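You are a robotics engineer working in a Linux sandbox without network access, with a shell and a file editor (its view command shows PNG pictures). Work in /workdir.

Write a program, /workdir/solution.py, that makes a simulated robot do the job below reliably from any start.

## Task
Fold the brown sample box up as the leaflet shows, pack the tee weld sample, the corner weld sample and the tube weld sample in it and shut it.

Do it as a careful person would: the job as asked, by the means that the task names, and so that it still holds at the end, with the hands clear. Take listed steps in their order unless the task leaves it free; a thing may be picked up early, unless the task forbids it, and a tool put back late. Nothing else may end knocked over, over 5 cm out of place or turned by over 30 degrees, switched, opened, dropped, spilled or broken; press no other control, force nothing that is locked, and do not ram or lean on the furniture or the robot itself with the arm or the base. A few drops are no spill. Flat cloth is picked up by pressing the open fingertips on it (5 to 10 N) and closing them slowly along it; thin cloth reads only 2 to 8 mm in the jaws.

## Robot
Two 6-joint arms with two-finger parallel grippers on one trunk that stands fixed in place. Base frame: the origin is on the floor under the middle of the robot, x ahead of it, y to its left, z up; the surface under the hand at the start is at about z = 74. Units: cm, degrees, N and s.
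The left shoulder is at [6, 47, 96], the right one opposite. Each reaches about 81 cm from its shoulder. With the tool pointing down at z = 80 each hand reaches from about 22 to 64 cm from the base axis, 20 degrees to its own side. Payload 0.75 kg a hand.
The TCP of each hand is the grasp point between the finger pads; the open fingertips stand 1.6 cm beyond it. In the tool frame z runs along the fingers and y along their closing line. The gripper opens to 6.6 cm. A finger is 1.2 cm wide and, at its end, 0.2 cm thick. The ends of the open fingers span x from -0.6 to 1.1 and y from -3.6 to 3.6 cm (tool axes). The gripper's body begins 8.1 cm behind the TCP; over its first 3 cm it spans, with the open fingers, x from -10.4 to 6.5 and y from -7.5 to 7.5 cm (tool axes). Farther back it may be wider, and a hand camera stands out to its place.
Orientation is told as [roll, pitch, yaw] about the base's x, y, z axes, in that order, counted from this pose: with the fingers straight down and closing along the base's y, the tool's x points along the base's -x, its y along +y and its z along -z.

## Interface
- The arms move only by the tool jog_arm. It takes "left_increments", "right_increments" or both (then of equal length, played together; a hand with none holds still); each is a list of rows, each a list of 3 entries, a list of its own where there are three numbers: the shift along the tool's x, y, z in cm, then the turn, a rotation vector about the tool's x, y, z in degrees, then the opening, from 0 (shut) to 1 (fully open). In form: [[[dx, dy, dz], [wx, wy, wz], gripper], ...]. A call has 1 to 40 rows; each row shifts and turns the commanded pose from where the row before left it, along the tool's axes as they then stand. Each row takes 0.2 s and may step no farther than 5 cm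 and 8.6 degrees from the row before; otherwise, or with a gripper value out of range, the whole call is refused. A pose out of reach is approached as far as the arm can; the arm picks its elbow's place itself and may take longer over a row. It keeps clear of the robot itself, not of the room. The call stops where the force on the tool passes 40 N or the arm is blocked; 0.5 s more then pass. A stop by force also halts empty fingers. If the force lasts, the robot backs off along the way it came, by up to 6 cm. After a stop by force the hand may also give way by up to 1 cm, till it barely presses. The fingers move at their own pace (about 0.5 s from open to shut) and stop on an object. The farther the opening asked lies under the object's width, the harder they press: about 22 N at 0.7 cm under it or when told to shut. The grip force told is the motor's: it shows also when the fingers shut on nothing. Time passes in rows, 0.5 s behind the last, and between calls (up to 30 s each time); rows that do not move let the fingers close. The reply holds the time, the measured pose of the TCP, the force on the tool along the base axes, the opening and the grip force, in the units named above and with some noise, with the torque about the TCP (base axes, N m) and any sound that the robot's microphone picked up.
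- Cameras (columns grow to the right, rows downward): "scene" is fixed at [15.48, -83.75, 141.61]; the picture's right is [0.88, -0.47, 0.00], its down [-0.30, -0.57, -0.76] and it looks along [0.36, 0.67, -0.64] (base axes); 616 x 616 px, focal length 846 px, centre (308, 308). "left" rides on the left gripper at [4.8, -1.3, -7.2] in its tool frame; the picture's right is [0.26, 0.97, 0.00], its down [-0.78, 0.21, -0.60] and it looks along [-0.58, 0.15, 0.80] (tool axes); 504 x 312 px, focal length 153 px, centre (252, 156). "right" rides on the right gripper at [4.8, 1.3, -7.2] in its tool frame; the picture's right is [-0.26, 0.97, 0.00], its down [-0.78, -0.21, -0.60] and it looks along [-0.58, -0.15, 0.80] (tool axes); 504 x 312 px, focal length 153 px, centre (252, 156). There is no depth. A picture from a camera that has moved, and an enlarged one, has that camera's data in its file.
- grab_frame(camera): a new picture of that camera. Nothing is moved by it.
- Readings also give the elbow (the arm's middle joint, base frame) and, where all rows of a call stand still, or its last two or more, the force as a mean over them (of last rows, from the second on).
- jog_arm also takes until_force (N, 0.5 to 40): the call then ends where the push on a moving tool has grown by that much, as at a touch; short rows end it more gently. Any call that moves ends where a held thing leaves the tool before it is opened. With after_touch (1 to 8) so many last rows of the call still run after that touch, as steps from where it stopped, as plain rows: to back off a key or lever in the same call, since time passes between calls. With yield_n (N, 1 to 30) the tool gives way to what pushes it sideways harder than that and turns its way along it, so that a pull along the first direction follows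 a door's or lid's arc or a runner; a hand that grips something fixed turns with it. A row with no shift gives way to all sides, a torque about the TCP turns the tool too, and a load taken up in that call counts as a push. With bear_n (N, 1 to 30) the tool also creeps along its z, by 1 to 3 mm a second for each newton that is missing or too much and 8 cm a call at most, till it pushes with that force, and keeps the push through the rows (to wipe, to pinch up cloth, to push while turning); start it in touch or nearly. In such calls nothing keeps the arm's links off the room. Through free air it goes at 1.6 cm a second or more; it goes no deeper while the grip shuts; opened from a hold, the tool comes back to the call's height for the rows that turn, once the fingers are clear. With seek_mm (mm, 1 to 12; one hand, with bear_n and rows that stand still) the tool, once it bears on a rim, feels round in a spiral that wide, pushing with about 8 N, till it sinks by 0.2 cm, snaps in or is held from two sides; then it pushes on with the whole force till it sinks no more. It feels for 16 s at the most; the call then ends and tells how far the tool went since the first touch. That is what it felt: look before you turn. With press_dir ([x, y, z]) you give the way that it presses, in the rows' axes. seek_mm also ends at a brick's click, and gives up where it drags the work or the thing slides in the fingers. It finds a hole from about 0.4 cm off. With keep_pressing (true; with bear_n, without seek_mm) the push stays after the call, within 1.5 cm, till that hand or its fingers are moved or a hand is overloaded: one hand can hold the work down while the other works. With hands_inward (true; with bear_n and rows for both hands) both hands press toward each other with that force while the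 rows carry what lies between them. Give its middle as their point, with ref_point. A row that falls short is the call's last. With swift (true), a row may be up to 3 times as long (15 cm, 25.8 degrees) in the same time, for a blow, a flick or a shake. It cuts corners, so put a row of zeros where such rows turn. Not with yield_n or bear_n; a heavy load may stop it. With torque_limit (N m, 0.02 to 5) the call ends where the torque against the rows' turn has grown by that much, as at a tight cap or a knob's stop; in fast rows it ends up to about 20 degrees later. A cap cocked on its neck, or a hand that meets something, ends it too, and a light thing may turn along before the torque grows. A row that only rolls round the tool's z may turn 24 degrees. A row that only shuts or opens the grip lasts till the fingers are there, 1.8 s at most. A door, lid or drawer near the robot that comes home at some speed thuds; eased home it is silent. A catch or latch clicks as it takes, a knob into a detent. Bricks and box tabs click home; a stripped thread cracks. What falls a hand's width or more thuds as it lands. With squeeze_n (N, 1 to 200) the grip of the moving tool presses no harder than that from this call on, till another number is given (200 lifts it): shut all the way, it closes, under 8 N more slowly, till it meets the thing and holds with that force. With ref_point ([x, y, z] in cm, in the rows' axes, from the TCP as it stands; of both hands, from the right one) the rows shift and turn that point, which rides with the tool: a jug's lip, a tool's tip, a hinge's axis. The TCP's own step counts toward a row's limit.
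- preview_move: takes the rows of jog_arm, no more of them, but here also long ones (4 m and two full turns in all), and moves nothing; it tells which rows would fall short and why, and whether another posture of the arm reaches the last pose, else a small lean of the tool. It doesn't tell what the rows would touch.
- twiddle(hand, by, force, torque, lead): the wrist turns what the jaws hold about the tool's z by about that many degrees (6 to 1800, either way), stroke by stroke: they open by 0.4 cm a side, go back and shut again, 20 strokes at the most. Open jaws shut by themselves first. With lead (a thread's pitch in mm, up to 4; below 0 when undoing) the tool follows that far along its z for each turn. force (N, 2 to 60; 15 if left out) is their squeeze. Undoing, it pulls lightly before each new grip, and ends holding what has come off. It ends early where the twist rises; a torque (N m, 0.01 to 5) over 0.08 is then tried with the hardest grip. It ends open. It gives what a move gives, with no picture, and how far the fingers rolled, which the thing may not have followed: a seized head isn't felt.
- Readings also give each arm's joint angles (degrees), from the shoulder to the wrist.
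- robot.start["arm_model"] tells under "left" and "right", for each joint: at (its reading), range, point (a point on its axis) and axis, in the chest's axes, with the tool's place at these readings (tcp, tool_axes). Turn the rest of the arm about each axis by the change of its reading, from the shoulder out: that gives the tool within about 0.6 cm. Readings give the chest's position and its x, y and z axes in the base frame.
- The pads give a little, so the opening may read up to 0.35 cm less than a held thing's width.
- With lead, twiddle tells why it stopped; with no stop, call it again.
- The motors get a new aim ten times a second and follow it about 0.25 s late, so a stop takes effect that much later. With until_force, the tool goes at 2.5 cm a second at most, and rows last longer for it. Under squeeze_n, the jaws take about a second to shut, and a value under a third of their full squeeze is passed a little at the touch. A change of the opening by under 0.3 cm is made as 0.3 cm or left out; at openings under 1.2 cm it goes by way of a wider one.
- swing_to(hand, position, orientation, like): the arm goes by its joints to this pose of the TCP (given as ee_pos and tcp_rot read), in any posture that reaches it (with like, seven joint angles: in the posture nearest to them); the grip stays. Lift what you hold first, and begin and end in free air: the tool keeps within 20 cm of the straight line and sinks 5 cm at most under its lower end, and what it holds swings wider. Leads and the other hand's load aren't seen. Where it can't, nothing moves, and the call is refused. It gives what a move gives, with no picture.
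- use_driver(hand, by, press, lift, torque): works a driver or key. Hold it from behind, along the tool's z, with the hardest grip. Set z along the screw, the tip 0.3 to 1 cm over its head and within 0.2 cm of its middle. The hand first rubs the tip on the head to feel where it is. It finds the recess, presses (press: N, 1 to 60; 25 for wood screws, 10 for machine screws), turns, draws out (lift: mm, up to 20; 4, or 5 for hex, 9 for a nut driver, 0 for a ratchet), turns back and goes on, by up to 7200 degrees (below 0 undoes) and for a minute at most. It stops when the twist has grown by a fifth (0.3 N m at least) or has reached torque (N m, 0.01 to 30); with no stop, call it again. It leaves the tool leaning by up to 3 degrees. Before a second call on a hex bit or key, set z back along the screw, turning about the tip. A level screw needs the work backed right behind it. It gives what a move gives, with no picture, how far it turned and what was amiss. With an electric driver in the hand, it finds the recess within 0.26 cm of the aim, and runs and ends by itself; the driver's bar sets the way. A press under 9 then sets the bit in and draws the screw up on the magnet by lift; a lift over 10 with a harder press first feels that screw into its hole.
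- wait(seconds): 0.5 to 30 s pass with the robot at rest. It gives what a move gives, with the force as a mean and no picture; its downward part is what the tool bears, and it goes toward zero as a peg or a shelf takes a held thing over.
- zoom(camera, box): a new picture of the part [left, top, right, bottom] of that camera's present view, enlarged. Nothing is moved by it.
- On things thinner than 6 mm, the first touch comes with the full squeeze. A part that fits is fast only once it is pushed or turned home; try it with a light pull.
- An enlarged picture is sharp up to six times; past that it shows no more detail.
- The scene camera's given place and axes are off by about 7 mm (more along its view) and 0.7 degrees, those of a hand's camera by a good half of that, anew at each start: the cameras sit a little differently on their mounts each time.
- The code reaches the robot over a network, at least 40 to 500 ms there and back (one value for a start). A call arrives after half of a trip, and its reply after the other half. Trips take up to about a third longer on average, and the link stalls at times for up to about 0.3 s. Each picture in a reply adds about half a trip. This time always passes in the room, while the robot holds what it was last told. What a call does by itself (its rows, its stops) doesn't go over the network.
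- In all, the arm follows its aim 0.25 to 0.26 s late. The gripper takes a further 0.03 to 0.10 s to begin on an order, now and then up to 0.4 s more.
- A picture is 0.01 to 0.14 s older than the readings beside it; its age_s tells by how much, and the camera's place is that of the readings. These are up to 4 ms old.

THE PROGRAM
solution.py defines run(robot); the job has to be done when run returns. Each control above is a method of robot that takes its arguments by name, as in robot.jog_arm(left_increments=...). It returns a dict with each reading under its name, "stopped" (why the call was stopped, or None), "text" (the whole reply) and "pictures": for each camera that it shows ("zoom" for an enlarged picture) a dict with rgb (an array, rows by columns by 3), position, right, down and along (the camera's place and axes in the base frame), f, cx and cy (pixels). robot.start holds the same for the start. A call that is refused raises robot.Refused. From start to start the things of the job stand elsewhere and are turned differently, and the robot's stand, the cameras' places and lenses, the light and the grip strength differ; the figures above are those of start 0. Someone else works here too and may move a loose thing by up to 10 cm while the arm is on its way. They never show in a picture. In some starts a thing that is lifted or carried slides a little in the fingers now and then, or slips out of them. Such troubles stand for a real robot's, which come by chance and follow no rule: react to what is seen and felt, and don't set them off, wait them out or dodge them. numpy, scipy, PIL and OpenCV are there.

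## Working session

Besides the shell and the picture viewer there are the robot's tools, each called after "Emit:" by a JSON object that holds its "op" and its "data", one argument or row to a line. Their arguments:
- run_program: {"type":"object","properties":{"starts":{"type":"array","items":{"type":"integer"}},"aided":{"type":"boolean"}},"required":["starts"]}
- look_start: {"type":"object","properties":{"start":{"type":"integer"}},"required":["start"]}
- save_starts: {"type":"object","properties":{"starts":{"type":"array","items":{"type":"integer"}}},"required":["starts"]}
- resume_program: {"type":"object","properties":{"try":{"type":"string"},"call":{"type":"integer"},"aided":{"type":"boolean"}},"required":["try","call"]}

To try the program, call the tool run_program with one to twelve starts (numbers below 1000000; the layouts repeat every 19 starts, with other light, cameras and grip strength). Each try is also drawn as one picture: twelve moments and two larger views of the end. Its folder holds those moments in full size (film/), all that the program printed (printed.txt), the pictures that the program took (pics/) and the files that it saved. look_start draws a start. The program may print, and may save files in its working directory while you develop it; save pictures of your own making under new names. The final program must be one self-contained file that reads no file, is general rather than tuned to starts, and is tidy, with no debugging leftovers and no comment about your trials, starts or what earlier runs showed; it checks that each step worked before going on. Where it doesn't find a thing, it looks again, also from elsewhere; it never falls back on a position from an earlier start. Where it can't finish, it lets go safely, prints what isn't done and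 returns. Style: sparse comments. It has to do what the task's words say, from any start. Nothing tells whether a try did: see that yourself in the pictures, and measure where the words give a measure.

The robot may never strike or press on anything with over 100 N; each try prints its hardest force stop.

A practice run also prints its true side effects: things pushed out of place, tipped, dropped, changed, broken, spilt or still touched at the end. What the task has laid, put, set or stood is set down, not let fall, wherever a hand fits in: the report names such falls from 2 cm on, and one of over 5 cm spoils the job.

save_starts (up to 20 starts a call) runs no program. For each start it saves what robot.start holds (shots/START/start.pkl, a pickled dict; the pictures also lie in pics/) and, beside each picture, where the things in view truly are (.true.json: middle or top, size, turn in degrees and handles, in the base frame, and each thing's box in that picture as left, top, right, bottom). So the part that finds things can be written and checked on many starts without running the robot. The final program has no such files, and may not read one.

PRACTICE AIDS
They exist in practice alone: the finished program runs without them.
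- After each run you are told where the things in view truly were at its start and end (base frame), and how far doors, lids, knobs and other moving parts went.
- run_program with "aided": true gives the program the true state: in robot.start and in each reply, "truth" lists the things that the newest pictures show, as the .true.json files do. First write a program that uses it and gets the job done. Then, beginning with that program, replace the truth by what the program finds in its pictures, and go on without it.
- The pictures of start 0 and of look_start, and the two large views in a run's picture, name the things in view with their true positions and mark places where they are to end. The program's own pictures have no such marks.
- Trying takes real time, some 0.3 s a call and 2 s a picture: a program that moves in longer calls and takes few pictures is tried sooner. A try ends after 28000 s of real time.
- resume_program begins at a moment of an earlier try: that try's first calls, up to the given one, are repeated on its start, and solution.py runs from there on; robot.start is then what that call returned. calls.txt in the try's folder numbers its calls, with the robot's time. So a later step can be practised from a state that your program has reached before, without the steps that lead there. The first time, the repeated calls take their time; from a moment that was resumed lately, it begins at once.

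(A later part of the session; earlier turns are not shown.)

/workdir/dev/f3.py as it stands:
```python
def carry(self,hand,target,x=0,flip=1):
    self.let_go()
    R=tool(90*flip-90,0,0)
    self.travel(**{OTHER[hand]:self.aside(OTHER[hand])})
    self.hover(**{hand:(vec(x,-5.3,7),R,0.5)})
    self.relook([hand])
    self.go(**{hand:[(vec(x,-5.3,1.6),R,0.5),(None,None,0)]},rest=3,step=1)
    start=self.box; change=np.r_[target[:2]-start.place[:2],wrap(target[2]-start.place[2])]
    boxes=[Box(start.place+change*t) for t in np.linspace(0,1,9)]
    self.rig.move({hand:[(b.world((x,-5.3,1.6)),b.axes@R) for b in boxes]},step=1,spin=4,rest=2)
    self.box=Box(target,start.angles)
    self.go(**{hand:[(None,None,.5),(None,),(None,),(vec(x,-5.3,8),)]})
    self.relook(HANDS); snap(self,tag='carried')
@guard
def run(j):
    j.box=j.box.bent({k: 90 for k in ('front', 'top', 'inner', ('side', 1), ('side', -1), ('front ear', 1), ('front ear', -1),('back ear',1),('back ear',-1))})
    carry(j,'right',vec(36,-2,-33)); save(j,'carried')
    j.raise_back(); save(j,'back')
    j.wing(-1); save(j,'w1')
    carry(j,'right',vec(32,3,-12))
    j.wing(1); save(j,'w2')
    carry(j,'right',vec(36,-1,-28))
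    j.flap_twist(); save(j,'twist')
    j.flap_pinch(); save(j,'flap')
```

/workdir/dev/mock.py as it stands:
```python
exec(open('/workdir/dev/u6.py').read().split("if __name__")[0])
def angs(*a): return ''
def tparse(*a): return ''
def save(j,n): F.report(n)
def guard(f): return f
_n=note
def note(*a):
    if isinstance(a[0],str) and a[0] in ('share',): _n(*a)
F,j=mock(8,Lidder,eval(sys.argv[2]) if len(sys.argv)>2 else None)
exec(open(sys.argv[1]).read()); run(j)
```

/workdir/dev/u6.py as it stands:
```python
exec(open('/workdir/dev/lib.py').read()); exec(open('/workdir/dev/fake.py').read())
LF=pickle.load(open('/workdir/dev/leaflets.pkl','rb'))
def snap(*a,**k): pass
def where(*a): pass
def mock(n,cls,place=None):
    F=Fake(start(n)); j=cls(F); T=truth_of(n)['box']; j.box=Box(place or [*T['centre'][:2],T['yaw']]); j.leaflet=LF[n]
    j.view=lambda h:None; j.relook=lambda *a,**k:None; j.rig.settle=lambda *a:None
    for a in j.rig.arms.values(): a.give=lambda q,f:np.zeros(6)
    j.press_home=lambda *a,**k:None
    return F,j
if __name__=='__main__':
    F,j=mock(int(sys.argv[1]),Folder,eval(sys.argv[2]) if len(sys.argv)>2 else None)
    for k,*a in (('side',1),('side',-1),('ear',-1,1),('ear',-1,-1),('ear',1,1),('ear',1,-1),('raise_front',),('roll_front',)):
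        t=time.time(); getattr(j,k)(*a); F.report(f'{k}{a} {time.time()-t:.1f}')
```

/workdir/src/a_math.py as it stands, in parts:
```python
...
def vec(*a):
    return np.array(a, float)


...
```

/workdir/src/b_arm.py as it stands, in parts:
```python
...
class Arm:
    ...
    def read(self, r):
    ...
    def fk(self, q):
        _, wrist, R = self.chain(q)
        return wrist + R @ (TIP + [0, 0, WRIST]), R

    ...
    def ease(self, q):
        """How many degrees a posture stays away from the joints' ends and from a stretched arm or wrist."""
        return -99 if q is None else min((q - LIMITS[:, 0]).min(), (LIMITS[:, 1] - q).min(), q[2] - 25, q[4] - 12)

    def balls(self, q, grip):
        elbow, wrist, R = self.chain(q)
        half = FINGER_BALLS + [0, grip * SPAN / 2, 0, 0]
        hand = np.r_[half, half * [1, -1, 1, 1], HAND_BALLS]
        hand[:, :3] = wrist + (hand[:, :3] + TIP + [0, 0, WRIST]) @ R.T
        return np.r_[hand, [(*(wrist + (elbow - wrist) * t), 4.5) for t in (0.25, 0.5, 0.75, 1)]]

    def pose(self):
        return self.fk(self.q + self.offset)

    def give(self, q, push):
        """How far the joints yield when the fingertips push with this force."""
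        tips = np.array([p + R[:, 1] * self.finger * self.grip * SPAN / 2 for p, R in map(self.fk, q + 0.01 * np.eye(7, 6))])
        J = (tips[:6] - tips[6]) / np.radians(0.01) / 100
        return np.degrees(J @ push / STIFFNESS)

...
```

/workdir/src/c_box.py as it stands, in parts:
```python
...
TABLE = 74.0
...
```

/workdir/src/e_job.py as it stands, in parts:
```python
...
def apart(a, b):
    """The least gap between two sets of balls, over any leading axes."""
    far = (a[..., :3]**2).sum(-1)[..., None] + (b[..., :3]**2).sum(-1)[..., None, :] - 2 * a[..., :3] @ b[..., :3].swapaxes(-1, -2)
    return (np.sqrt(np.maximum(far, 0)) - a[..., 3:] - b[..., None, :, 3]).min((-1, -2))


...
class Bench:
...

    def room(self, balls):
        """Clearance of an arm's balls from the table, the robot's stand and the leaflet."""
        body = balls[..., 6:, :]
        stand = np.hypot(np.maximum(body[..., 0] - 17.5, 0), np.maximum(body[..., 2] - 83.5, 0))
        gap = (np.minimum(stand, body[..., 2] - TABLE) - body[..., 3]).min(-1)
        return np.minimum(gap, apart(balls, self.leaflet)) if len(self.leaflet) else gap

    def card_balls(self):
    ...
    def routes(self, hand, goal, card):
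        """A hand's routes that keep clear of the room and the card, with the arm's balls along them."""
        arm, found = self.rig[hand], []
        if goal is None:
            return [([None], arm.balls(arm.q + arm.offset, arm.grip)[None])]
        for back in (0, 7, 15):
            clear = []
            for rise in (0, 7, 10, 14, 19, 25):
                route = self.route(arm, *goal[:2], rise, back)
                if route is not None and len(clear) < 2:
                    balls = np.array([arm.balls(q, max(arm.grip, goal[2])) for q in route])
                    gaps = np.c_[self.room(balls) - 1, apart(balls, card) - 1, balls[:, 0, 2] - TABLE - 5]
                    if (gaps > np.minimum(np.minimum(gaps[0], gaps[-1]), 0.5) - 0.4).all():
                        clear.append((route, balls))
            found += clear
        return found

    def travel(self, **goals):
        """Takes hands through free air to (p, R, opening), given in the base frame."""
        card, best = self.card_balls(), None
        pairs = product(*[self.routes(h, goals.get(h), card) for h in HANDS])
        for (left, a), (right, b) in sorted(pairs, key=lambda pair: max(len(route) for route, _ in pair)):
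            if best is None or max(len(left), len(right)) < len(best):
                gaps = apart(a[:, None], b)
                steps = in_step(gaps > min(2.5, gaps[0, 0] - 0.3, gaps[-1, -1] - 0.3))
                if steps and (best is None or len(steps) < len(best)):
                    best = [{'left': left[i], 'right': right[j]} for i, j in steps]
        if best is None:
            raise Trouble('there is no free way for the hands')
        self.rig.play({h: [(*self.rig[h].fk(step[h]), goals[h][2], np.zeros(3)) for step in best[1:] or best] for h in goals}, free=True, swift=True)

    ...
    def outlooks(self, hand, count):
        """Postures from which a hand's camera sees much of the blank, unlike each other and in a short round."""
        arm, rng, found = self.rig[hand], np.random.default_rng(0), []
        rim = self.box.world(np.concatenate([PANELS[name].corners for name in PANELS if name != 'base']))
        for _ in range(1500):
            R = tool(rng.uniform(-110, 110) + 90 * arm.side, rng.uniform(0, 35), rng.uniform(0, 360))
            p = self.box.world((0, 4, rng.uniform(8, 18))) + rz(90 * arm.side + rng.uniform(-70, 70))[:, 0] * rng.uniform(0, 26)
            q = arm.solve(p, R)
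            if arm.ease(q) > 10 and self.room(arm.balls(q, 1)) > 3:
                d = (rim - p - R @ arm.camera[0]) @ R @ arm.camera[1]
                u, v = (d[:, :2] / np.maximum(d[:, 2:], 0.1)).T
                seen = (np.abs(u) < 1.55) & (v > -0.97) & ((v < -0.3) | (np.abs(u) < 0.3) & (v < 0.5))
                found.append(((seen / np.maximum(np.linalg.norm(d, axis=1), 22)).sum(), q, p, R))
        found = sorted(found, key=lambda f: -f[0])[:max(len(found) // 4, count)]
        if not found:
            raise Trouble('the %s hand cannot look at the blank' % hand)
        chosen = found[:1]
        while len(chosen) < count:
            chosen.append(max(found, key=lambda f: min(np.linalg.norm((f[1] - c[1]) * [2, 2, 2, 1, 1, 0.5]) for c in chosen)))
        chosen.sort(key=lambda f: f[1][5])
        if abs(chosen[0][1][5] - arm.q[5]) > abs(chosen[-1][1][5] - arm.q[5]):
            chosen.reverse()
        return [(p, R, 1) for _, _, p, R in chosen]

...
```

```bash
cd /workdir; cat src/f_fold.py
```

```text
# ---------------------------------------------------------------- folding

NO_PUSH = (0, 0, 0)


def bearing(deg):
    return vec(cos(deg), sin(deg), 0)


def ear(s, t):
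    return 'front ear' if t < 0 else 'back ear', s


def lowest(R):
    """How far a corner of the shut fingertips hangs below their middle."""
    return 0.5 * abs(R[2, 0]) + 0.2 * abs(R[2, 1])


def resistance(length, angle, radius):
    """The force, at this radius, that bends a fresh crease of this length to the angle."""
    return 0.0165 * length * min(angle, 9 + 0.4 * angle) / radius


class Plane:
    """The upright plane across a crease: u runs outward from the crease, z up."""

    def __init__(self, origin, outward, flip, tilt):
        self.origin, self.outward, self.out, self.flip, self.tilt = vec(*origin, 0), outward, bearing(outward), flip, tilt
        self.floor = 0.11 + 0.5 * abs(sin(tilt))

    def vector(self, u, z):
        return self.out * u + UP * z

    def finger(self, u, z, lean, gap, push=(0, 0), outer=True):
        """The waypoint that puts the outer (or inner) fingertip at (u, z), the jaws closing in this plane."""
        R = tool(self.outward + 90 * self.flip, lean, self.outward) @ ry(self.tilt * self.flip)
        p = self.origin + self.vector(u, z) + self.vector(-cos(lean), sin(lean)) * gap / 2 * (1 if outer else -1)
        return p, R, gap / SPAN, self.vector(*push)

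    def outer(self, box, arm):
        """Where the outer fingertip is, as (u, z)."""
        p, R = arm.pose()
        tips = box.local([p + R[:, 1] * arm.gap / 2, p - R[:, 1] * arm.gap / 2]) - self.origin
        return vec(*max((tip @ self.out, tip[2]) for tip in tips))

    def on_arc(self, radius, angle, lean, gap, inward, onward, shift=0., above=0.):
        c, s = cos(angle), sin(angle)
        return self.finger(shift + radius * c + above * s, self.floor + radius * s - above * c, lean, gap,
                           (-inward * c - onward * s, -inward * s + onward * c))


class Hold:
    """The waypoints by which a hand comes to press on the card; with a stroke, the open jaws then close by that much from outside."""

    def __init__(self, p, R, outside=None, stroke=0., force=18.):
        grip, none, down = float(stroke > 0), np.zeros(3), -force * UP
        self.finger = -np.sign(R[:, 1] @ outside) if stroke else 0
        self.way = [(p + UP * (5 + grip), R, grip, none), (p + UP, R, grip, none), (p, R, grip, none), (p, R, grip, down)]
        if stroke:
            self.way += [(p + R[:, 1] * self.finger * stroke * t / 2, R, 1 - stroke * t / SPAN, down) for t in (0.5, 1)]

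    def like(self, other):
        return all(np.allclose(a, b) for a, b in zip(self.way[-1], other.way[-1]))


class Folder(Bench):
    def postures(self, hand, way):
        """Balls of an arm along a way in the box's axes, and the margin that the arm has there."""
        arm, balls, margin = self.rig[hand], [], 9
        for p, R, grip, *rest in way:
            q = arm.solve(self.box.world(p), self.box.axes @ R)
            if arm.ease(q) < 0:
                return None, -9
            balls.append(arm.balls(q, grip))
            margin = min(margin, arm.ease(q) / 4, self.room(balls[-1]))
            if rest and np.linalg.norm(rest[0]) > 10:
                margin = min(margin, self.room(balls[-1] - [0, 0, 1.5, 0]))
        return np.concatenate(balls), margin

    def tip_holds(self, spots, away):
        """Ways for the shut fingers to press the card on the table, with how much each is liked."""
        for spot, lean, towards, facing in product(spots, (12, 26, 40), range(-90, 91, 30), range(0, 360, 45)):
            R = tool(away + towards + facing, lean, away + towards)
            p = vec(*spot, 2 * HALF_CARD + lowest(R))
            yield Hold(p, R), 0.3 * cos(facing) - 0.005 * lean

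    def side_holds(self, sides, ys, tilts):
        """Ways for one finger to press the base on the table while the other keeps a side upright."""
        for s, y, flip, tilt in product(sides, ys, (1, -1), tilts):
            plane = Plane((s * SIDE_X, y), 90 - 90 * s, flip, s * tilt)
            yield Hold(*plane.finger(-4.2, 2 * HALF_CARD + plane.floor, -3, SPAN, outer=False)[:2], plane.out, 2.3), -0.005 * abs(tilt)

    def share(self, ways, holds, hands=HANDS):
        """Chooses the working hand, the best of its ways, and how the other hand is to hold the card down."""
        best, holds, card = (0,), list(holds), self.card_balls()
        card = card[card[:, 2] > TABLE + 1]
        for hand in hands:
            tried = [(i, *self.postures(hand, way[::max(1, len(way) // 6)] + way[-1:])) for i, (way, _) in enumerate(ways)]
            tried = sorted((t for t in tried if t[2] > 0), key=lambda t: ways[t[0]][1] - min(t[2], 3))[:12]
            for hold, bonus in holds if tried else ():
                balls, room = self.postures(OTHER[hand], hold.way[2:])
                if room > 0 and len(card):
                    room = min(room, apart(balls[balls[:, 2] > TABLE + 5 * (hold.finger != 0)], card) + 1.5)
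                if self.holding and self.holding[0] != hand and self.holding[1].like(hold):
                    hold, bonus = self.holding[1], 1.
                for key, swept, margin in tried if room > 0 else ():
                    least = min(margin, room, apart(swept, balls), 3)
                    if least > 0:
                        best = max(best, (least + bonus - ways[key][1] + 0.1 * min(margin, 6) + 9, hand, key, hold, least), key=lambda b: b[0])
        if len(best) == 1:
            raise Trouble('the hands cannot both get at the box')
        p, R = best[3].way[2][:2]
        note('share', best[1], best[2], 'margin', best[4], 'hold', p, -R[:, 2], R[:, 0])
        return best[1:4]

    def let_go(self):
        if self.holding:
            hand, hold = self.holding
            shift = self.tip(hand) - hold.way[-1][0]
            self.anchor = None
            self.go(**{hand: [(p + shift * [1, 1, 0], *rest) for p, *rest in hold.way[-2::-1]]})
            self.holding, self.rig[hand].finger = None, 0

    def set_up(self, hand, start, hold, loose=()):
        """Brings the worker to its start and the other hand down on the card, after a fresh look."""
        other = OTHER[hand]
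        if self.holding and self.holding[1] is hold:
            try:
                self.hover(**{hand: start})
                return self.relook([hand], loose)
            except Trouble:
                pass
        self.let_go()
        self.hover(**{hand: start, other: hold.way[0][:3]})
        self.relook(HANDS, loose)
        self.go(**{other: hold.way[1]}, free=True)
        self.rig[other].finger = hold.finger
        self.anchor = (other, self.rig[other].pose()[0])
        self.go(**{other: hold.way[2:]}, step=0.5)
        self.holding = (other, hold)

    def pick_edge(self, hand, plane, reach, angle, force=5.):
        """Lifts a flat panel by friction on its cut edge, so that it stays off the table when let go. Gives the table's height."""
        arm, start = self.rig[hand], reach + 0.4
        self.go(**{hand: plane.finger(start, 1.3, 8, SPAN)}, free=True)
        for depth in (0.5, 0.9):
            self.go(**{hand: plane.finger(start, plane.floor - depth, 8, SPAN)}, step=0.5)
            table = plane.outer(self.box, arm)[1]
            if table > plane.floor - depth + 0.25:
                break
        self.go(**{hand: plane.finger(start - 0.6, table - 0.65, 8, SPAN - 1.2, (-force, 0))}, rest=2)
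        note('table', table, depth, 'edge', plane.outer(self.box, arm))
        self.go(**{hand: plane.finger(start - 0.65, table + 0.6, 8, SPAN - 1.2, (-force, 0))}, step=0.11, gently=True)
        note('off', plane.outer(self.box, arm), angs(tparse(self.robot.grab_frame(camera=hand))))
        way = []
        for a in np.linspace(15, angle, 4):
            stroke, carry = 0.6 + min(reach * (1 - cos(a)) + a / 150, 1.2), max(reach * (1 - cos(a)) + a / 150 - 1.2, 0)
            way.append(plane.finger(start - stroke - carry, table + reach * sin(a), 8, SPAN - 2 * stroke, (-force * cos(a), 0)))
        self.go(**{hand: way}, step=0.6)
        note('lifted', plane.outer(self.box, arm), reach * sin(angle), angs(tparse(self.robot.grab_frame(camera=hand))))
        self.go(**{hand: [plane.finger(reach * cos(0.7 * angle) + 0.3, reach * sin(0.8 * angle), 8, SPAN), plane.finger(reach + 0.6, 1.5, 8, SPAN)]}, step=0.8)
        return table

    def side_way(self, plane):
        reach = SIDE_END - SIDE_X
        way = [plane.finger(reach + 0.5, plane.floor, 8, SPAN)]
        for a, below, force in ((7, 0.5, 2), (14, 0.7, 3), (22, 0.85, 3), (32, 1, 3), (45, 1.2, 2.8), (60, 1.2, 2.2), (75, 1.1, 2)):
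            way.append(plane.finger(reach * cos(a) + 0.15 * sin(a) - 0.14 * below, plane.floor + reach * sin(a) - below, 8, SPAN, (-force, 0)))
        return way + [plane.on_arc(2.9, a, 8, SPAN, 0, force, 0, -0.15) for a, force in ((90, 2), (105, 2), (120, 2), (135, 2.5), (150, 4))]

    def side(self, s, peak=150):
        """Folds a side well past upright and holds it there a while, so that it springs back to upright."""
        name, reach = ('side', s), SIDE_END - SIDE_X
        planes = [Plane((s * SIDE_X, 0), 90 - 90 * s, flip, tilt) for flip in (1, -1) for tilt in (0, 10, -10, 20, -20)]
        hand, i, hold = self.share([(self.side_way(p), abs(p.tilt) / 25) for p in planes], self.tip_holds([(-3 * s, 0), (-6 * s, 0)], 90 + 90 * s))
        plane = planes[i]
        self.set_up(hand, plane.finger(reach + 0.5, 5, 8, SPAN)[:3], hold)
        table = self.pick_edge(hand, plane, reach, 42)
        way = self.side_way(plane)
        self.go(**{hand: way[0]}, step=0.6)
        self.go(**{hand: way[1:]}, step=0.5)
        for force in (6, 8, 10, 12, 14, 14, 14):
            u, z = plane.outer(self.box, self.rig[hand])
            angle = np.degrees(np.arctan2(z - table - HALF_CARD, u))
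            note('  angle', angle, angs(tparse(self.robot.grab_frame(camera=hand))))
            if angle > 155 and force == 6:
                raise Trouble('the side did not come up')
            if angle > peak - 2:
                break
            self.go(**{hand: plane.on_arc(2.9, peak, 8, SPAN, 0, force, 0, -0.15)}, rest=3)
        self.go(**{hand: plane.on_arc(2.9, peak, 8, SPAN, 0, 3, 0, -0.15)})
        self.rig.take(self.robot.wait(seconds=15))
        snap(self, (s * 9, 0, 2), 8, 'peak'); where(self)
        self.go(**{hand: [plane.on_arc(3, a, 8, SPAN, 0, 0, 0, -0.15) for a in (130, 110, 90)] + [plane.finger(2, z, 8, SPAN) for z in (3.5, 7)]})
        self.box = self.box.bent({name: 88, ('front ear', s): -20, ('back ear', s): -20})
        self.relook(HANDS, {name: 10, ('front ear', s): 15, ('back ear', s): 15})
        snap(self, (s * 9, 0, 2), 8, 'rest')

    def ear_way(self, s, t, flip, tilt):
        """The jaws take the corner between side and ear, turn with it and squeeze it flat."""
        way, radius = [], 2.7
        for a in (self.box.angles[ear(s, t)] - 30, -20, 0, 25, 50, 75, 100, 120, 140, 158, 172):
            along, face = vec(-s * sin(a), t * cos(a), 0), vec(s * cos(a), t * sin(a), 0)
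            lead = np.interp(a, (0, 90, 172), (0.6, 0.5, 0.15))
            on_ear = radius * along + lead * face
            on_side = vec(s * np.interp(a, (0, 60, 120, 172), (1.8, 1.3, 0.5, 0.15)), -t * radius, 0)
            across = on_ear - on_side
            towards = np.degrees(np.arctan2(-across[0] * s * t, across[1] * s * t))
            R = tool(towards + 90 - 90 * flip, tilt, towards)
            push = -face * resistance(3.4, max(a, 0), radius) * (a < 110)
            way.append((vec(s * SIDE_X, t * EAR_Y, 2.1) + (on_ear + on_side) / 2, R, min(1, np.linalg.norm(across) / SPAN), push))
        return way

    def ear(self, s, t):
        kinds = list(product((1, -1), (15, 8, 0)))
        ways = [(self.ear_way(s, t, *k), (15 - k[1]) / 20) for k in kinds]
        hand, i, hold = self.share(ways, self.tip_holds([(-6 * s, 0), (-6 * s, -9), (-6 * s, 12)], 90 + 90 * s))
        way = ways[i][0]
        note(kinds[i])
        self.set_up(hand, (way[0][0] + UP * 4, *way[0][1:3]), hold)
        self.go(**{hand: way[0]}, free=True)
        self.go(**{hand: way[1:7]}, step=0.6)
        snap(self, (s * 9, t * 5, 2), 7, 'arc'); where(self, hand)
        self.go(**{hand: way[7:]}, step=0.6, rest=2)
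        snap(self, (s * 9, t * 5, 2), 7, 'flat'); where(self, hand)
        back = [(p, R, grip, NO_PUSH) for p, R, grip, _ in way[-3:-8:-1]]
        self.go(**{hand: back + [(back[-1][0] + UP * 4,)]}, step=1.2)
        self.box = self.box.bent({ear(s, t): 88})
        self.relook(HANDS, {ear(s, t): 12, ('side', s): 8})
        snap(self, (s * 9, t * 5, 2), 7, 'rest')

    def right_sides(self):
        """Pushes both sides upright once more, as the other folds let them sag."""
        best = (0,)
        for s in (1, -1):
            options = {}
            for hand, t in zip(HANDS, (s, -s)):
                options[hand] = []
                for facing, lean, towards in product(range(0, 360, 45), (15, 30), (-45, 0, 45)):
                    R = tool(facing, lean, 90 - 90 * t + towards)
                    way = [(vec(t * (SIDE_X + u), 0, z), R, 0, (-t * force, 0, 0)) for u, z, force in ((3, 6, 0), (3, 3, 0), (0, 3, 1), (2.5, 3, 0), (2.5, 7, 0))]
                    balls, margin = self.postures(hand, way[1:3])
                    if margin > 0:
                        turned = np.abs(self.rig[hand].solve(self.box.world(way[0][0]), self.box.axes @ R) - self.rig[hand].q).max()
                        options[hand].append((min(margin, 3) - turned / 200 - abs(sin(facing)) * -0.3 - (lean == 15) * 0.3, way, balls))
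            for left, right in product(*[sorted(options[h], key=lambda o: -o[0])[:8] for h in HANDS]):
                best = max(best, (9 + left[0] + right[0] + min(apart(left[2], right[2]) - 4, 0) * 5, left[1], right[1]), key=lambda b: b[0])
        if len(best) == 1:
            raise Trouble('the hands cannot get at both sides')
        ways = dict(zip(HANDS, best[1:]))
        self.let_go()
        self.hover(**{h: way[0][:3] for h, way in ways.items()})
        self.go(**{h: way[1] for h, way in ways.items()}, free=True)
        self.go(**{h: way[2] for h, way in ways.items()}, step=0.6)
        snap(self, (0, 0, 2), 14, 'up'); where(self)
        self.go(**{h: way[3:] for h, way in ways.items()})
        self.box = self.box.bent({('side', s): 87 for s in (1, -1)})
        self.relook(HANDS, {('side', s): 8 for s in (1, -1)})

    def raise_way(self, plane):
        reach, length = INNER_END - WALL_Y, 2 * SIDE_X
        way = [plane.finger(reach + 0.5, plane.floor, 8, SPAN)]
        for a, below, force in ((5, 0.7, 1.5), (12, 1, 2), (22, 1.2, 2), (32, 1.4, 2), (45, 1.6, 2), (60, 1.8, 1.8), (75, 2, 1.8), (90, 2.2, 2)):
            way.append(plane.finger(reach * cos(a) + 0.15 * sin(a) - 0.14 * below, plane.floor + reach * sin(a) - below, 8, SPAN, (-force, 0)))
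        return way + [plane.finger(-1, 5.9, 8, SPAN, (-2.5, 0))]

    def raise_front(self):
        planes = [Plane((x, -WALL_Y), -90, flip, tilt) for x in (-2, 2) for flip in (1, -1) for tilt in (0, 10, -10, 20, -20)]
        hand, i, hold = self.share([(self.raise_way(p), abs(p.tilt) / 25) for p in planes], self.tip_holds([(-2, 4), (2, 4), (-5, 3), (5, 3)], 90))
        plane, reach = planes[i], INNER_END - WALL_Y
        self.set_up(hand, plane.finger(reach + 0.5, 5, 8, SPAN)[:3], hold)
        self.pick_edge(hand, plane, reach, 48, 4)
        way = self.raise_way(plane)
        self.go(**{hand: way[0]}, step=0.8)
        snap(self, (0, -8, 2), 11, 'low'); where(self)
        self.go(**{hand: way[1:6]}, step=0.6)
        snap(self, (0, -8, 2), 11, 'lift'); where(self)
        self.go(**{hand: way[6:]}, step=0.6)
        snap(self, (0, -8, 2), 11, 'peak'); where(self)
        self.go(**{hand: [plane.finger(3, 6, 8, SPAN), plane.finger(8, 6, 8, SPAN), plane.finger(8, 10, 8, SPAN)]})
        self.box = self.box.bent({'front': 42, 'top': 10, 'inner': 10})
        self.relook(HANDS, {'front': 15, 'top': 8, 'inner': 8})
        snap(self, (0, -8, 2), 11, 'rest')

    def roll_way(self, plane):
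        """One finger leads the inner wall over; the other stands behind the front wall and keeps it just short of upright."""
        f, t, i = (self.box.angles[k] for k in ('front', 'top', 'inner'))
        way = []
        for front, top, inner, at, lean, slack, push in (
                (f - 10, t, i, 2.7, 32, 1.5, (0, 0)), (70, max(t, 8), max(i, 4), 2.7, 32, 1.5, (-0.7, 0)),
                (90, max(t, 25), max(i, 10), 2.8, 30, 1.5, (-1.5, -0.5)), (91, max(t, 45), max(i, 10), 2.9, 30, 1.2, (-1.2, -1)),
                (89, 60, max(i, 10), 2.7, 28, 1.5, (-0.5, -2.5)), (85, 74, max(i, 10), 2.5, 25, 1.2, (0.5, -3.5)),
                (85, 88, max(i, 14), 2.3, 18, 1, (0.5, -4)), (86, 90, max(i, 30), 2.5, 10, 0.8, (0.5, -4)),
                (87, 90, 48, 2.9, 2, 0.7, (0.5, -4)), (88, 90, 55, 3.4, -4, 0.5, (0.5, -3))):
            a = front + top + inner
            u, z = (HEIGHT * bearing(front) + 0.68 * bearing(front + top) + at * bearing(a) + HALF_CARD * bearing(a - 90))[:2]
            gap = (HALF_CARD - u * sin(front) + z * cos(front)) / sin(front + lean) + slack + (4.2 - z) * max(cos(front + lean), 0)
            way.append(plane.finger(u, z + HALF_CARD, lean, np.clip(gap, 0, SPAN), push, outer=False))
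        return way + [plane.finger(-2.85, 0.5 + plane.floor, -4, 3.6, (0, -3), outer=False), plane.finger(-0.85, 0.7 + plane.floor, -4, 0.9, (-1.5, 0), outer=False)]

    def roll_front(self):
        planes = [Plane((x, -WALL_Y), -90, flip, tilt) for x in (-2, 2) for flip in (1, -1) for tilt in (0, 10, -10, 20, -20)]
        hand, i, hold = self.share([(self.roll_way(p), abs(p.tilt) / 25) for p in planes], self.tip_holds([(-2, 4), (2, 4), (-5, 3), (5, 3)], 90))
        way = self.roll_way(planes[i])
        self.set_up(hand, (way[0][0] + vec(0, -1.5, 5), *way[0][1:3]), hold)
        self.go(**{hand: [(way[0][0] + vec(0, -1.5, 0),), way[0]]}, free=True)
        for a, b in ((1, 6), (6, 10), (10, 11)):
            self.go(**{hand: way[a:b]}, step=0.5, spin=4)
            snap(self, (0, -6, 3), 11, b); where(self, hand)
        for _ in range(2):
            high = self.tip(hand)[2] - way[-2][0][2]
            if high > 0.25:
                self.go(**{hand: (self.box.local(self.rig[hand].goal[0]) - UP * min(high, 0.6),)}, step=0.3)
                snap(self, (0, -6, 3), 11, 'down'); where(self, hand)
        self.go(**{hand: [way[-1], (None, None, 0)]}, step=0.15, rest=1)
        snap(self, (0, -6, 3), 11, 'closed'); where(self)
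        self.rig.heard = ''
        for force in (20, 28, 30, 30):
            self.go(**{hand: (None, None, None, (0, 0, -force))}, rest=5)
            snap(self, (0, -6, 3), 11, force); where(self, hand)
            if 'click' in self.rig.heard:
                break
        p = self.tip(hand)
        self.go(**{hand: [(p, None, None, NO_PUSH), (None, None, 0.5), (p + UP * 5,), (None, None, 0)]})
        self.box = self.box.bent({k: 90 for k in ('front', 'top', 'inner', ('side', 1), ('side', -1), ('front ear', 1), ('front ear', -1))})
        self.relook(HANDS, {'front': 15})
        snap(self, (0, -6, 3), 11, 'rest'); save(self, 'clicked')
        self.go(**{hand: (vec(p[0], -5.45, HEIGHT + 0.5),)}, step=0.5)
        for force in (10, 20, 30):
            self.go(**{hand: (None, None, None, (0, 0, -force))}, rest=3)
            snap(self, (0, -6, 3), 11, force); where(self, hand)
        self.go(**{hand: [(None, None, None, NO_PUSH), (vec(p[0], -5.45, 8),)]})
        snap(self, (0, -6, 3), 11, 'seated')

    def slide(self, target, spots, press=6, rub=2.5):
        """Drags the blank to a place with fingertips pressed on it at spots {hand: (x, y)}."""
        start = self.box
        change = np.r_[target[:2] - start.place[:2], wrap(target[2] - start.place[2])]
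        boxes = [Box(start.place + change * t) for t in np.linspace(0, 1, 9)]
        ways = {}
        for h, spot in spots.items():
            arm = self.rig[h]
            R = tool(0, 20, 90 * arm.side + 20 * arm.side)
            points = [box.world((*spot, 2 * HALF_CARD + lowest(R))) for box in boxes]
            ways[h] = [(p, R, 0, rub * unit(b - a) - press * UP) for p, a, b in zip(points, points[:1] + points, points[1:2] + points[1:])]
        self.travel(**{h: (way[0][0] + UP * 5, *way[0][1:3]) for h, way in ways.items()})
        self.rig.move({h: [(way[0][0] + UP,)] for h, way in ways.items()}, free=True)
        self.rig.move({h: [way[0][:3], (None, None, None, -press * UP)] for h, way in ways.items()}, step=0.5)
        snap(self, tag='down'); where(self)
        self.rig.move(ways, step=0.8)
        snap(self, tag='slid'); where(self)
        for _ in range(3):
            misses = {h: (way[-1][0] - self.rig[h].pose()[0]) * [1, 1, 0] for h, way in ways.items()}
            note(misses)
            if max(map(np.linalg.norm, misses.values())) < 0.5:
                break
            self.rig.move({h: [(self.rig[h].goal[0] + miss,)] for h, miss in misses.items()}, step=0.8)
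        self.rig.move({h: [(self.rig[h].pose()[0], None, None, -press * UP), (self.rig[h].pose()[0] + UP, None, None, np.zeros(3)),
                           (self.rig[h].pose()[0] + UP * 6,)] for h in ways})
        self.box = Box(target, start.angles)
        self.relook(HANDS)
        snap(self, tag='up'); note(self.box.place)
```

```bash
cd /workdir; cat src/g_lid.py; cat dev/w1.py dev/w2.py dev/lib.py
```

```text
# ---------------------------------------------------------------- the lid

class Crease:
    """A crease of the lid at a point of the flat blank, in the box's axes."""

    def __init__(self, box, name, at):
        R, t = Box((0, 0, 0), box.angles).frames()[PANELS[name].parent]
        self.origin = R @ vec(*at, HALF_CARD) + t - UP * TABLE
        self.away, self.inner, self.upward = R @ PANELS[name].away, R[:, 2], R[:, 1]

    def out(self, angle):
        return self.away * cos(angle) + self.inner * sin(angle)

    def grip(self, angle, radius, slant, flip, gap=0.):
        """The jaws lie on both faces of the panel, which is bent by the angle."""
        back = self.upward * cos(slant) + self.out(angle) * sin(slant)
        return self.origin + radius * self.out(angle), axes(-back, flip * self.out(angle + 90)), gap / SPAN, NO_PUSH

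    def straddle(self, angle, radius, clear, slant, flip):
        """The fingertips stand this far off the outer faces of both panels."""
        half = angle / 2
        back = self.upward * cos(slant) + self.out(half - 90) * sin(slant)
        p = self.origin + (radius * sin(half) - clear * cos(half)) * self.out(half + 90)
        return p, axes(-back, flip * self.out(half)), np.clip(2 * (radius * cos(half) + clear * sin(half)) / SPAN, 0, 1), NO_PUSH


def backed(point, by):
    p, R, *rest = point
    return p - R[:, 2] * by, R, *rest


class Lidder(Folder):
    def tray_holds(self, spots=((0, -1.5), (0, 1), (-4, -1.5), (4, -1.5))):
        return self.tip_holds(spots, -90)

    def lift_way(self, plane):
        reach = FLAP_END - WALL_Y
        way = [plane.finger(reach + 0.5, plane.floor + 0.3, 8, SPAN)]
        for a, below in ((8, 1), (18, 1.5), (30, 2), (45, 2.5), (60, 3.5), (75, 4.5), (90, 5.5)):
            way.append(plane.finger(reach * cos(a) - 0.14 * below - below * cos(a) * 0.3, plane.floor + reach * sin(a) - below, 8, SPAN))
        return way + [plane.finger(8.6 * cos(a) + 0.1, HEIGHT + 8.6 * sin(a), 8 + (a - 90) / 3, SPAN) for a in (105, 120, 135, 150)]

    def raise_back(self):
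        planes = [Plane((0, WALL_Y), 90, flip, tilt) for flip in (1, -1) for tilt in (0, 10, -10, 20, -20)]
        hand, i, hold = self.share([(self.lift_way(p), abs(p.tilt) / 25) for p in planes], self.tray_holds([(0, -1.5), (0, 0.5), (0, 2)]))
        plane, reach = planes[i], FLAP_END - WALL_Y
        self.set_up(hand, plane.finger(reach + 0.5, 5, 8, SPAN)[:3], hold)
        self.pick_edge(hand, plane, reach, 36, 3)
        way = self.lift_way(plane)
        self.go(**{hand: way[0]}, step=0.8)
        snap(self, (0, 12, 5), 15, 'low'); where(self)
        self.go(**{hand: way[1:5]}, step=1)
        snap(self, (0, 12, 5), 15, 'lift'); where(self)
        self.go(**{hand: way[5:]}, step=1, rest=10)
        snap(self, (0, 12, 5), 15, 'peak'); where(self)
        self.go(**{hand: way[-2:-5:-1] + [plane.finger(4, 12.5, 8, SPAN), plane.finger(7, 14, 8, SPAN), plane.finger(8, 19, 8, SPAN)]})
        self.box = self.box.bent({'back': 47, 'lid': 33})
        self.relook(HANDS, {'back': 10, 'lid': 10})
        snap(self, (0, 12, 5), 15, 'rest')

    def wing_way(self, s, flip, slant):
        crease = Crease(self.box, ('wing', s), (s * WING_X, 16))
        grips = [crease.grip(a, 1.9, slant, flip) for a in (0, 0, 30, 60, 90, 118)]
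        grips[0] = crease.grip(0, 1.9, slant, flip, 4)
        loose = [crease.grip(a, 2.1, slant, flip, gap) for a, gap in ((110, 1), (85, 2), (62, 2.5))]
        pinch = [crease.straddle(a, 2.3, clear, 12, flip) for a, clear in ((55, 1.3), (60, 0.2), (90, 0.15), (120, 0.15), (150, 0.15), (180, 0))]
        undo = [crease.straddle(a, 2.3, clear, 12, flip) for a, clear in ((150, 0.3), (120, 0.4), (90, 1))]
        return [[backed(grips[0], 7), grips[0]], grips[1:], loose + [backed(loose[-1], 8)], [backed(pinch[0], 7), pinch[0]], pinch[1:], undo + [backed(undo[-1], 8)]]

    def wing(self, s):
        kinds = list(product((1, -1), (20, 12, 5)))
        hand, i, hold = self.share([(sum(self.wing_way(s, *k), []), (20 - k[1]) / 12) for k in kinds], self.tray_holds())
        note(kinds[i])
        self.set_up(hand, self.wing_way(s, *kinds[i])[0][0][:3], hold, {'back': 5, 'lid': 5})
        for k, part in enumerate(self.wing_way(s, *kinds[i])):
            self.go(**{hand: part}, step=0.8, rest=2)
            snap(self, (s * 8, 12, 7), 9, k); where(self, hand)
        self.box = self.box.bent({('wing', s): 93})
        self.relook(HANDS, {'back': 5, 'lid': 5, ('wing', s): 10})

    def flap_twist_way(self, x, flip, tilt, lean):
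        box, way = self.box, []
        for t in np.linspace(0, 1, 6):
            crease = Crease(box.bent({k: box.angles[k] * (1 - t) + end * t for k, end in (('back', 6), ('lid', 26))}), 'flap', (x, FLAP_Y))
            p, R, *rest = crease.grip((58 + lean) * t, 0.9, 90, flip)
            way.append((p, R @ ry(tilt), *rest))
        opened = (*way[0][:2], 4 / SPAN, NO_PUSH)
        loose = (*way[3][:2], 3 / SPAN, NO_PUSH)
        return [[backed(opened, 5), opened], way, [way[4], loose, backed(loose, 6)]]

    def flap_twist(self):
        kinds = list(product((0,), (1, -1), (0, 15, -15, 30, -30), (45, 38)))
        hand, i, hold = self.share([(sum(self.flap_twist_way(*k), []), abs(k[2]) / 40 + (45 - k[3]) / 7) for k in kinds], self.tray_holds())
        note(kinds[i])
        self.set_up(hand, self.flap_twist_way(*kinds[i])[0][0][:3], hold, {'back': 5, 'lid': 5})
        for k, part in enumerate(self.flap_twist_way(*kinds[i])):
            self.go(**{hand: part}, step=0.8, rest=2 + 10 * (k == 1))
            snap(self, (0, 14, 9), 13, k); where(self, hand)
        self.box = self.box.bent({'flap': 52})
        self.relook(HANDS, {'back': 8, 'lid': 8, 'flap': 10})

    def flap_pinch_way(self, x, flip, tilt):
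        box, way = self.box, []
        b, l, f = (box.angles[k] for k in ('back', 'lid', 'flap'))
        for back, lid, flap, clear in ((b, l, f + 50, 2.2), (65, l + 8, f + 25, 1.6), (80, 40, f, 0.5), (80, 40, 90, 0.15), (78, 37, 120, 0.15), (75, 35, 150, 0.15), (70, 35, 180, 0),
                                       (70, 35, 150, 0.4), (70, 35, 110, 1), (60, 32, 110, 1.5), (47, 30, 120, 2)):
            p, R, *rest = Crease(box.bent({'back': back, 'lid': lid}), 'flap', (x, FLAP_Y)).straddle(flap, 2.3, clear, 90, flip)
            way.append((p, R @ ry(tilt), *rest))
        return [[backed(way[0], 5), way[0]], way[1:3], way[3:7], way[7:] + [backed(way[-1], 5)]]

    def flap_pinch(self):
        kinds = list(product((0,), (1, -1), (0, 15, -15, 30, -30)))
        hand, i, hold = self.share([(sum(self.flap_pinch_way(*k), []), abs(k[2]) / 40) for k in kinds], self.tray_holds())
        note(kinds[i])
        self.set_up(hand, self.flap_pinch_way(*kinds[i])[0][0][:3], hold, {'back': 5, 'lid': 5, 'flap': 5})
        for k, part in enumerate(self.flap_pinch_way(*kinds[i])):
            self.go(**{hand: part}, step=0.8, rest=2 + 10 * (k == 2))
            snap(self, (0, 10, 9), 13, k); where(self, hand)
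        self.box = self.box.bent({'flap': 98})
        self.relook(HANDS, {'back': 8, 'lid': 8, 'flap': 10})


exec(open('/workdir/dev/u6.py').read().split("if __name__")[0])
F,j=mock(8,Lidder,(36,-12,-20))
A={k: 90 for k in ('front', 'top', 'inner', ('side', 1), ('side', -1), ('front ear', 1), ('front ear', -1),('back ear',1),('back ear',-1))}
def best(ways):
    out={}
    for h in HANDS: out[h]=max(j.postures(h,w[::2])[1] for w in ways)
    return max(out.values())
for yaw in (-15,-30,-45,-60):
  print('yaw',yaw)
  for x in (30,34,38,42):
    row=[]
    for y in (-8,-4,0,4,8,12):
        j.box=Box((x,y,yaw),A); r=[best([j.lift_way(Plane((0,WALL_Y),90,f,t)) for f in (1,-1) for t in (0,20,-20)])]
        j.box=Box((x,y,yaw),{**A,'back':47,'lid':33,'flap':52})
        for s in (1,-1): r.append(best([sum(j.wing_way(s,f,16),[]) for f in (1,-1)]))
        r.append(best([sum(j.flap_twist_way(0,f,t,40),[]) for f in (1,-1) for t in (0,15,-15,30,-30)]))
        r.append(best([sum(j.flap_pinch_way(0,f,t),[]) for f in (1,-1) for t in (0,15,-15,30,-30)]))
        row.append(''.join('.' if v<0 else str(int(min(v,9))) for v in r))
    print(x,*row)
exec(open('/workdir/dev/lib.py').read())
src=open('/workdir/dev/dbg.py').read(); exec(src[src.index('def _rich'):src.index('def save')])
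for run,Rz,Rx,p in (('062',(-.64,0,.77),(.54,.71,.45),(0,.5,.62)),('061',(-.64,0,.77),(-.54,-.71,-.45),(0,-1.5,.62))):
    d=pickle.load(open(f'/workdir/runs/{run}_start8/ck_carried.pkl','rb')); arms=_rich(d['arms']); J=_rich(d['job']); a=arms['right']; box=J['box']
    z=-unit(Rz); R=axes(z,np.cross(z,Rx)); q=a.solve(box.world(p),box.axes@R)
    print('offset',a.offset,'q',q)
    for f in (0,9,12,15,18):
        c=q-a.offset+a.give(q,-f*UP); c=c+a.trail(c); B=a.balls(c,0)[6:]
        g=np.hypot(np.maximum(B[:,0]-17.5,0),np.maximum(B[:,2]-83.5,0))-B[:,3]; print(f,g.min().round(2),g.argmin(),B[g.argmin()])
import sys,os,glob,pickle,json
def note(*a): print(*a)
for _f in sorted(glob.glob('/workdir/src/*.py')): exec(compile(open(_f).read().replace('angle > 155','angle > 955'),_f,'exec'))
np.set_printoptions(precision=2,suppress=True,linewidth=200)
def start(n): return pickle.load(open(f'/workdir/shots/{n}/start.pkl','rb'))
def newest(): return max(glob.glob('/workdir/runs/*'),key=os.path.getmtime)
import time
def truth_of(n):
    t=json.load(open(f'/workdir/shots/{n}/pics/000_scene.true.json'))['things']
    for k in ('left','right'): t+=json.load(open(f'/workdir/shots/{n}/pics/000_{k}.true.json'))['things']
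    return {x['name'].replace('brown sample box ','').replace('brown sample box','box'):x for x in t}
def draw(v,box,k=1):
    im=cv2.resize(v.rgb.astype(np.uint8),None,fx=k,fy=k,interpolation=cv2.INTER_CUBIC)
    i,f,uv,n=v.outline(box.frames()); off,ok=v.edges(uv,n,2)
    for u,o,g in zip(uv,off,ok): cv2.circle(im,(int(u[0]*k),int(u[1]*k)),1,(0,255,0) if g and abs(o)<1.2 else (255,0,0),-1)
    return im
def sheet(ims,cols,w=None,path='/tmp/m.png'):
    if w: ims=[cv2.resize(i,(w,int(i.shape[0]*w/i.shape[1])),interpolation=cv2.INTER_AREA) for i in ims]
    H=max(i.shape[0] for i in ims);W=max(i.shape[1] for i in ims); out=np.zeros((H*((len(ims)+cols-1)//cols),W*cols,3),np.uint8)
    for k,i in enumerate(ims): out[k//cols*H:k//cols*H+i.shape[0],k%cols*W:k%cols*W+i.shape[1]]=i
    cv2.imwrite(path,out[...,::-1])
```

```bash
cd /workdir; ls runs | tail -8; ls runs/062_start8 runs/062_start8/pics | head -40; cat runs/062_start8/log.txt; cat dev/u6.py; ls pics | head
```

```text
055_start8
056_start8
057_start8
058_start8
059_start8
060_start8
061_start8
062_start8
runs/062_start8:
calls.txt
ck_carried.pkl
film
film.png
log.txt
pics
printed.txt
solution.py

runs/062_start8/pics:
264_zoom.json
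264_zoom.png
268_right.json
268_right.png
272_left.json
272_left.png
273_right.json
273_right.png
274_zoom.json
274_zoom.png
277_left.json
277_left.png
278_right.json
278_right.png
281_zoom.json
281_zoom.png
relook ['right'] [ 0.27 -0.03  0.07] 118 7 {}
relook ('left', 'right') [ 0.12 -0.19  0.06] 290 6 {}
SNAP 231 t=369.8 carried ls=89 rs=92 rfe=90 lbe=81 rbe=92 fw=89 wt=80 iw=99 box=[36.2, -1.6]-33 err [-0.1 -0.6  0.1]
CHECKPOINT carried call 231 t 369.8
share left 0 margin 1.05 hold [0.   0.5  0.62] [-0.64 -0.    0.77] [0.54 0.71 0.45]
relook ('left', 'right') [-0.29  0.37 -0.63] 116 15 {}
  TEXT right hand out of reach, approached as far as the arm can: row 5 (row 5: the arm would meet the robot's body; short by 1.3 cm and 2.0 degrees)
stopped: None
TROUBLE a hand was stopped
SNAP 237 t=376.5  ls=89 rs=92 rfe=90 lbe=81 rbe=92 fw=89 wt=80 iw=99 box=[36.2, -1.6]-33 err [-0.4 -0.2 -0.6]
   l [ 0.38 19.88  5.38] want [ 0.38 19.88  5.38] F [-12.53   0.8    2.5 ] g 6.59 r [0.19 0.52 0.51] want [0.19 0.52 0.51] F [ 3.68 -2.84 13.2 ] g 0.0
exec(open('/workdir/dev/lib.py').read()); exec(open('/workdir/dev/fake.py').read())
LF=pickle.load(open('/workdir/dev/leaflets.pkl','rb'))
def snap(*a,**k): pass
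def where(*a): pass
def mock(n,cls,place=None):
    F=Fake(start(n)); j=cls(F); T=truth_of(n)['box']; j.box=Box(place or [*T['centre'][:2],T['yaw']]); j.leaflet=LF[n]
    j.view=lambda h:None; j.relook=lambda *a,**k:None; j.rig.settle=lambda *a:None
    for a in j.rig.arms.values(): a.give=lambda q,f:np.zeros(6)
    j.press_home=lambda *a,**k:None
    return F,j
if __name__=='__main__':
    F,j=mock(int(sys.argv[1]),Folder,eval(sys.argv[2]) if len(sys.argv)>2 else None)
    for k,*a in (('side',1),('side',-1),('ear',-1,1),('ear',-1,-1),('ear',1,1),('ear',1,-1),('raise_front',),('roll_front',)):
        t=time.time(); getattr(j,k)(*a); F.report(f'{k}{a} {time.time()-t:.1f}')
```

View /workdir/start0/pics/000_scene.png

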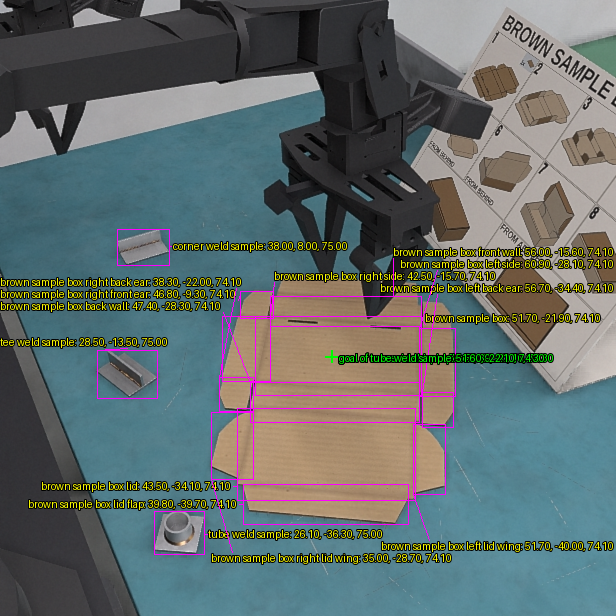

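```bash
cd /workdir; python3 - <<'EOF'
import re
p='src/b_arm.py'; s=open(p).read()
s=s.replace('''    def pose(self):
        return self.fk(self.q + self.offset)
''','''    def bodies(self, q, grip, push=None):
        """The arm's balls where it truly is, and where its command puts it for the robot's own guard."""
        bend = self.give(q, push) if push is not None and np.linalg.norm(push) > 4 else 0
        return np.array([self.balls(q, grip), self.balls(q - self.offset + bend + [0, -1, -0.5, 0, 0, 0], grip)])

    def pose(self):
        return self.fk(self.q + self.offset)
''')
open(p,'w').write(s)
p='src/e_job.py'; s=open(p).read()
s=s.replace('''    def room(self, balls):
        """Clearance of an arm's balls from the table, the robot's stand and the leaflet."""
        body = balls[..., 6:, :]
        stand = np.hypot(np.maximum(body[..., 0] - 17.5, 0), np.maximum(body[..., 2] - 83.5, 0))
        gap = (np.minimum(stand, body[..., 2] - TABLE) - body[..., 3]).min(-1)
        return np.minimum(gap, apart(balls, self.leaflet)) if len(self.leaflet) else gap
''','''    def room(self, bodies):
        """Clearance of an arm from the table, the robot's stand and the leaflet."""
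        x, _, z, radius = np.moveaxis(bodies[..., 6:, :], -1, 0)
        stand = (np.hypot(np.maximum(x - 17.5, 0), np.maximum(z - 83.5, 0)) - radius).min((-1, -2))
        gap = np.minimum(stand, (z - radius)[..., 0, :].min(-1) - TABLE)
        return np.minimum(gap, apart(bodies[..., 0, :, :], self.leaflet)) if len(self.leaflet) else gap
''')
s=s.replace("return [([None], arm.balls(arm.q + arm.offset, arm.grip)[None])]","return [([None], arm.bodies(arm.q + arm.offset, arm.grip, arm.push)[None])]")
s=s.replace("balls = np.array([arm.balls(q, max(arm.grip, goal[2])) for q in route])","balls = np.array([arm.bodies(q, max(arm.grip, goal[2])) for q in route])")
s=s.replace("apart(balls, card) - 1, balls[:, 0, 2] - TABLE - 5]","apart(balls[:, 0], card) - 1, balls[:, 0, 0, 2] - TABLE - 5]")
s=s.replace("gaps = apart(a[:, None], b)\n","gaps = apart(a[:, None], b).min(-1)\n")
s=s.replace("self.room(arm.balls(q, 1)) > 3","self.room(arm.bodies(q, 1)) > 3")
open(p,'w').write(s)
p='src/f_fold.py'; s=open(p).read()
s=s.replace('''            balls.append(arm.balls(q, grip))
            margin = min(margin, arm.ease(q) / 4, self.room(balls[-1]))
            if rest and np.linalg.norm(rest[0]) > 10:
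                margin = min(margin, self.room(balls[-1] - [0, 0, 1.5, 0]))
        return np.concatenate(balls), margin''','''            balls.append(arm.bodies(q, grip, self.box.axes @ rest[0] if rest else None))
            margin = min(margin, arm.ease(q) / 4, self.room(balls[-1]))
        return np.concatenate(balls, 1), margin''')
s=s.replace("apart(balls[balls[:, 2] > TABLE + 5 * (hold.finger != 0)], card)","apart(balls[0][balls[0, :, 2] > TABLE + 5 * (hold.finger != 0)], card)")
s=s.replace("least = min(margin, room, apart(swept, balls), 3)","least = min(margin, room, apart(swept, balls).min(), 3)")
s=s.replace("min(apart(left[2], right[2]) - 4, 0)","min(apart(left[2], right[2]).min() - 4, 0)")
open(p,'w').write(s)
p='dev/f3.py'; s=open(p).read()
s=s.replace("    carry(j,'right',vec(36,-2,-33)); save(j,'carried')\n","")
open(p,'w').write(s)
EOF
sed -i 's/self.tip_holds(spots, -90)/self.tip_holds(spots, -90, 11)/' src/g_lid.py
sed -i 's/def tip_holds(self, spots, away):/def tip_holds(self, spots, away, force=18):/; s/yield Hold(p, R), 0.3/yield Hold(p, R, force=force), 0.3/' src/f_fold.py
time python3 dev/mock.py dev/f3.py "(36,-2,-33)"; dev/mk.sh dev/f3.py runs/062_start8/ck_carried.pkl
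```

```text
share left 0 margin 1.0457878750008085 hold [0.   0.5  0.62] [-0.64 -0.    0.77] [0.54 0.71 0.45]
back           t=38 apart/easeL/easeR/lowL/lowR [ 0.6 19.4  6.2  7.2  3.9]
share left 3 margin 2.6480251304286497 hold [0.   1.   0.52] [ 0.44 -0.    0.9 ] [ 0.64  0.71 -0.31]
w1             t=76 apart/easeL/easeR/lowL/lowR [ 2.3 14.4  5.  14.3  4. ]
share left 4 margin 2.849016481968502 hold [0.   1.   0.52] [-0.22 -0.38  0.9 ] [ 0.29 -0.9  -0.31]
w2             t=126 apart/easeL/easeR/lowL/lowR [ 3.4 15.1  9.3 14.9  5.5]
share left 6 margin 2.8464267034664665 hold [0.   1.   0.52] [ 0.22 -0.38  0.9 ] [-0.29 -0.9  -0.31]
twist          t=159 apart/easeL/easeR/lowL/lowR [ 3.1 14.5 15.1  7.1  5.6]
share left 5 margin 1.4442206205745896 hold [ 4.   -1.5   0.52] [ 0.38 -0.22  0.9 ] [ 0.2  -0.93 -0.31]
flap           t=186 apart/easeL/easeR/lowL/lowR [ 1.2 10.6 17.7 13.2  5.4]
real	0m6.006s
user	0m5.910s
sys	0m0.140s
resume at call 231
```

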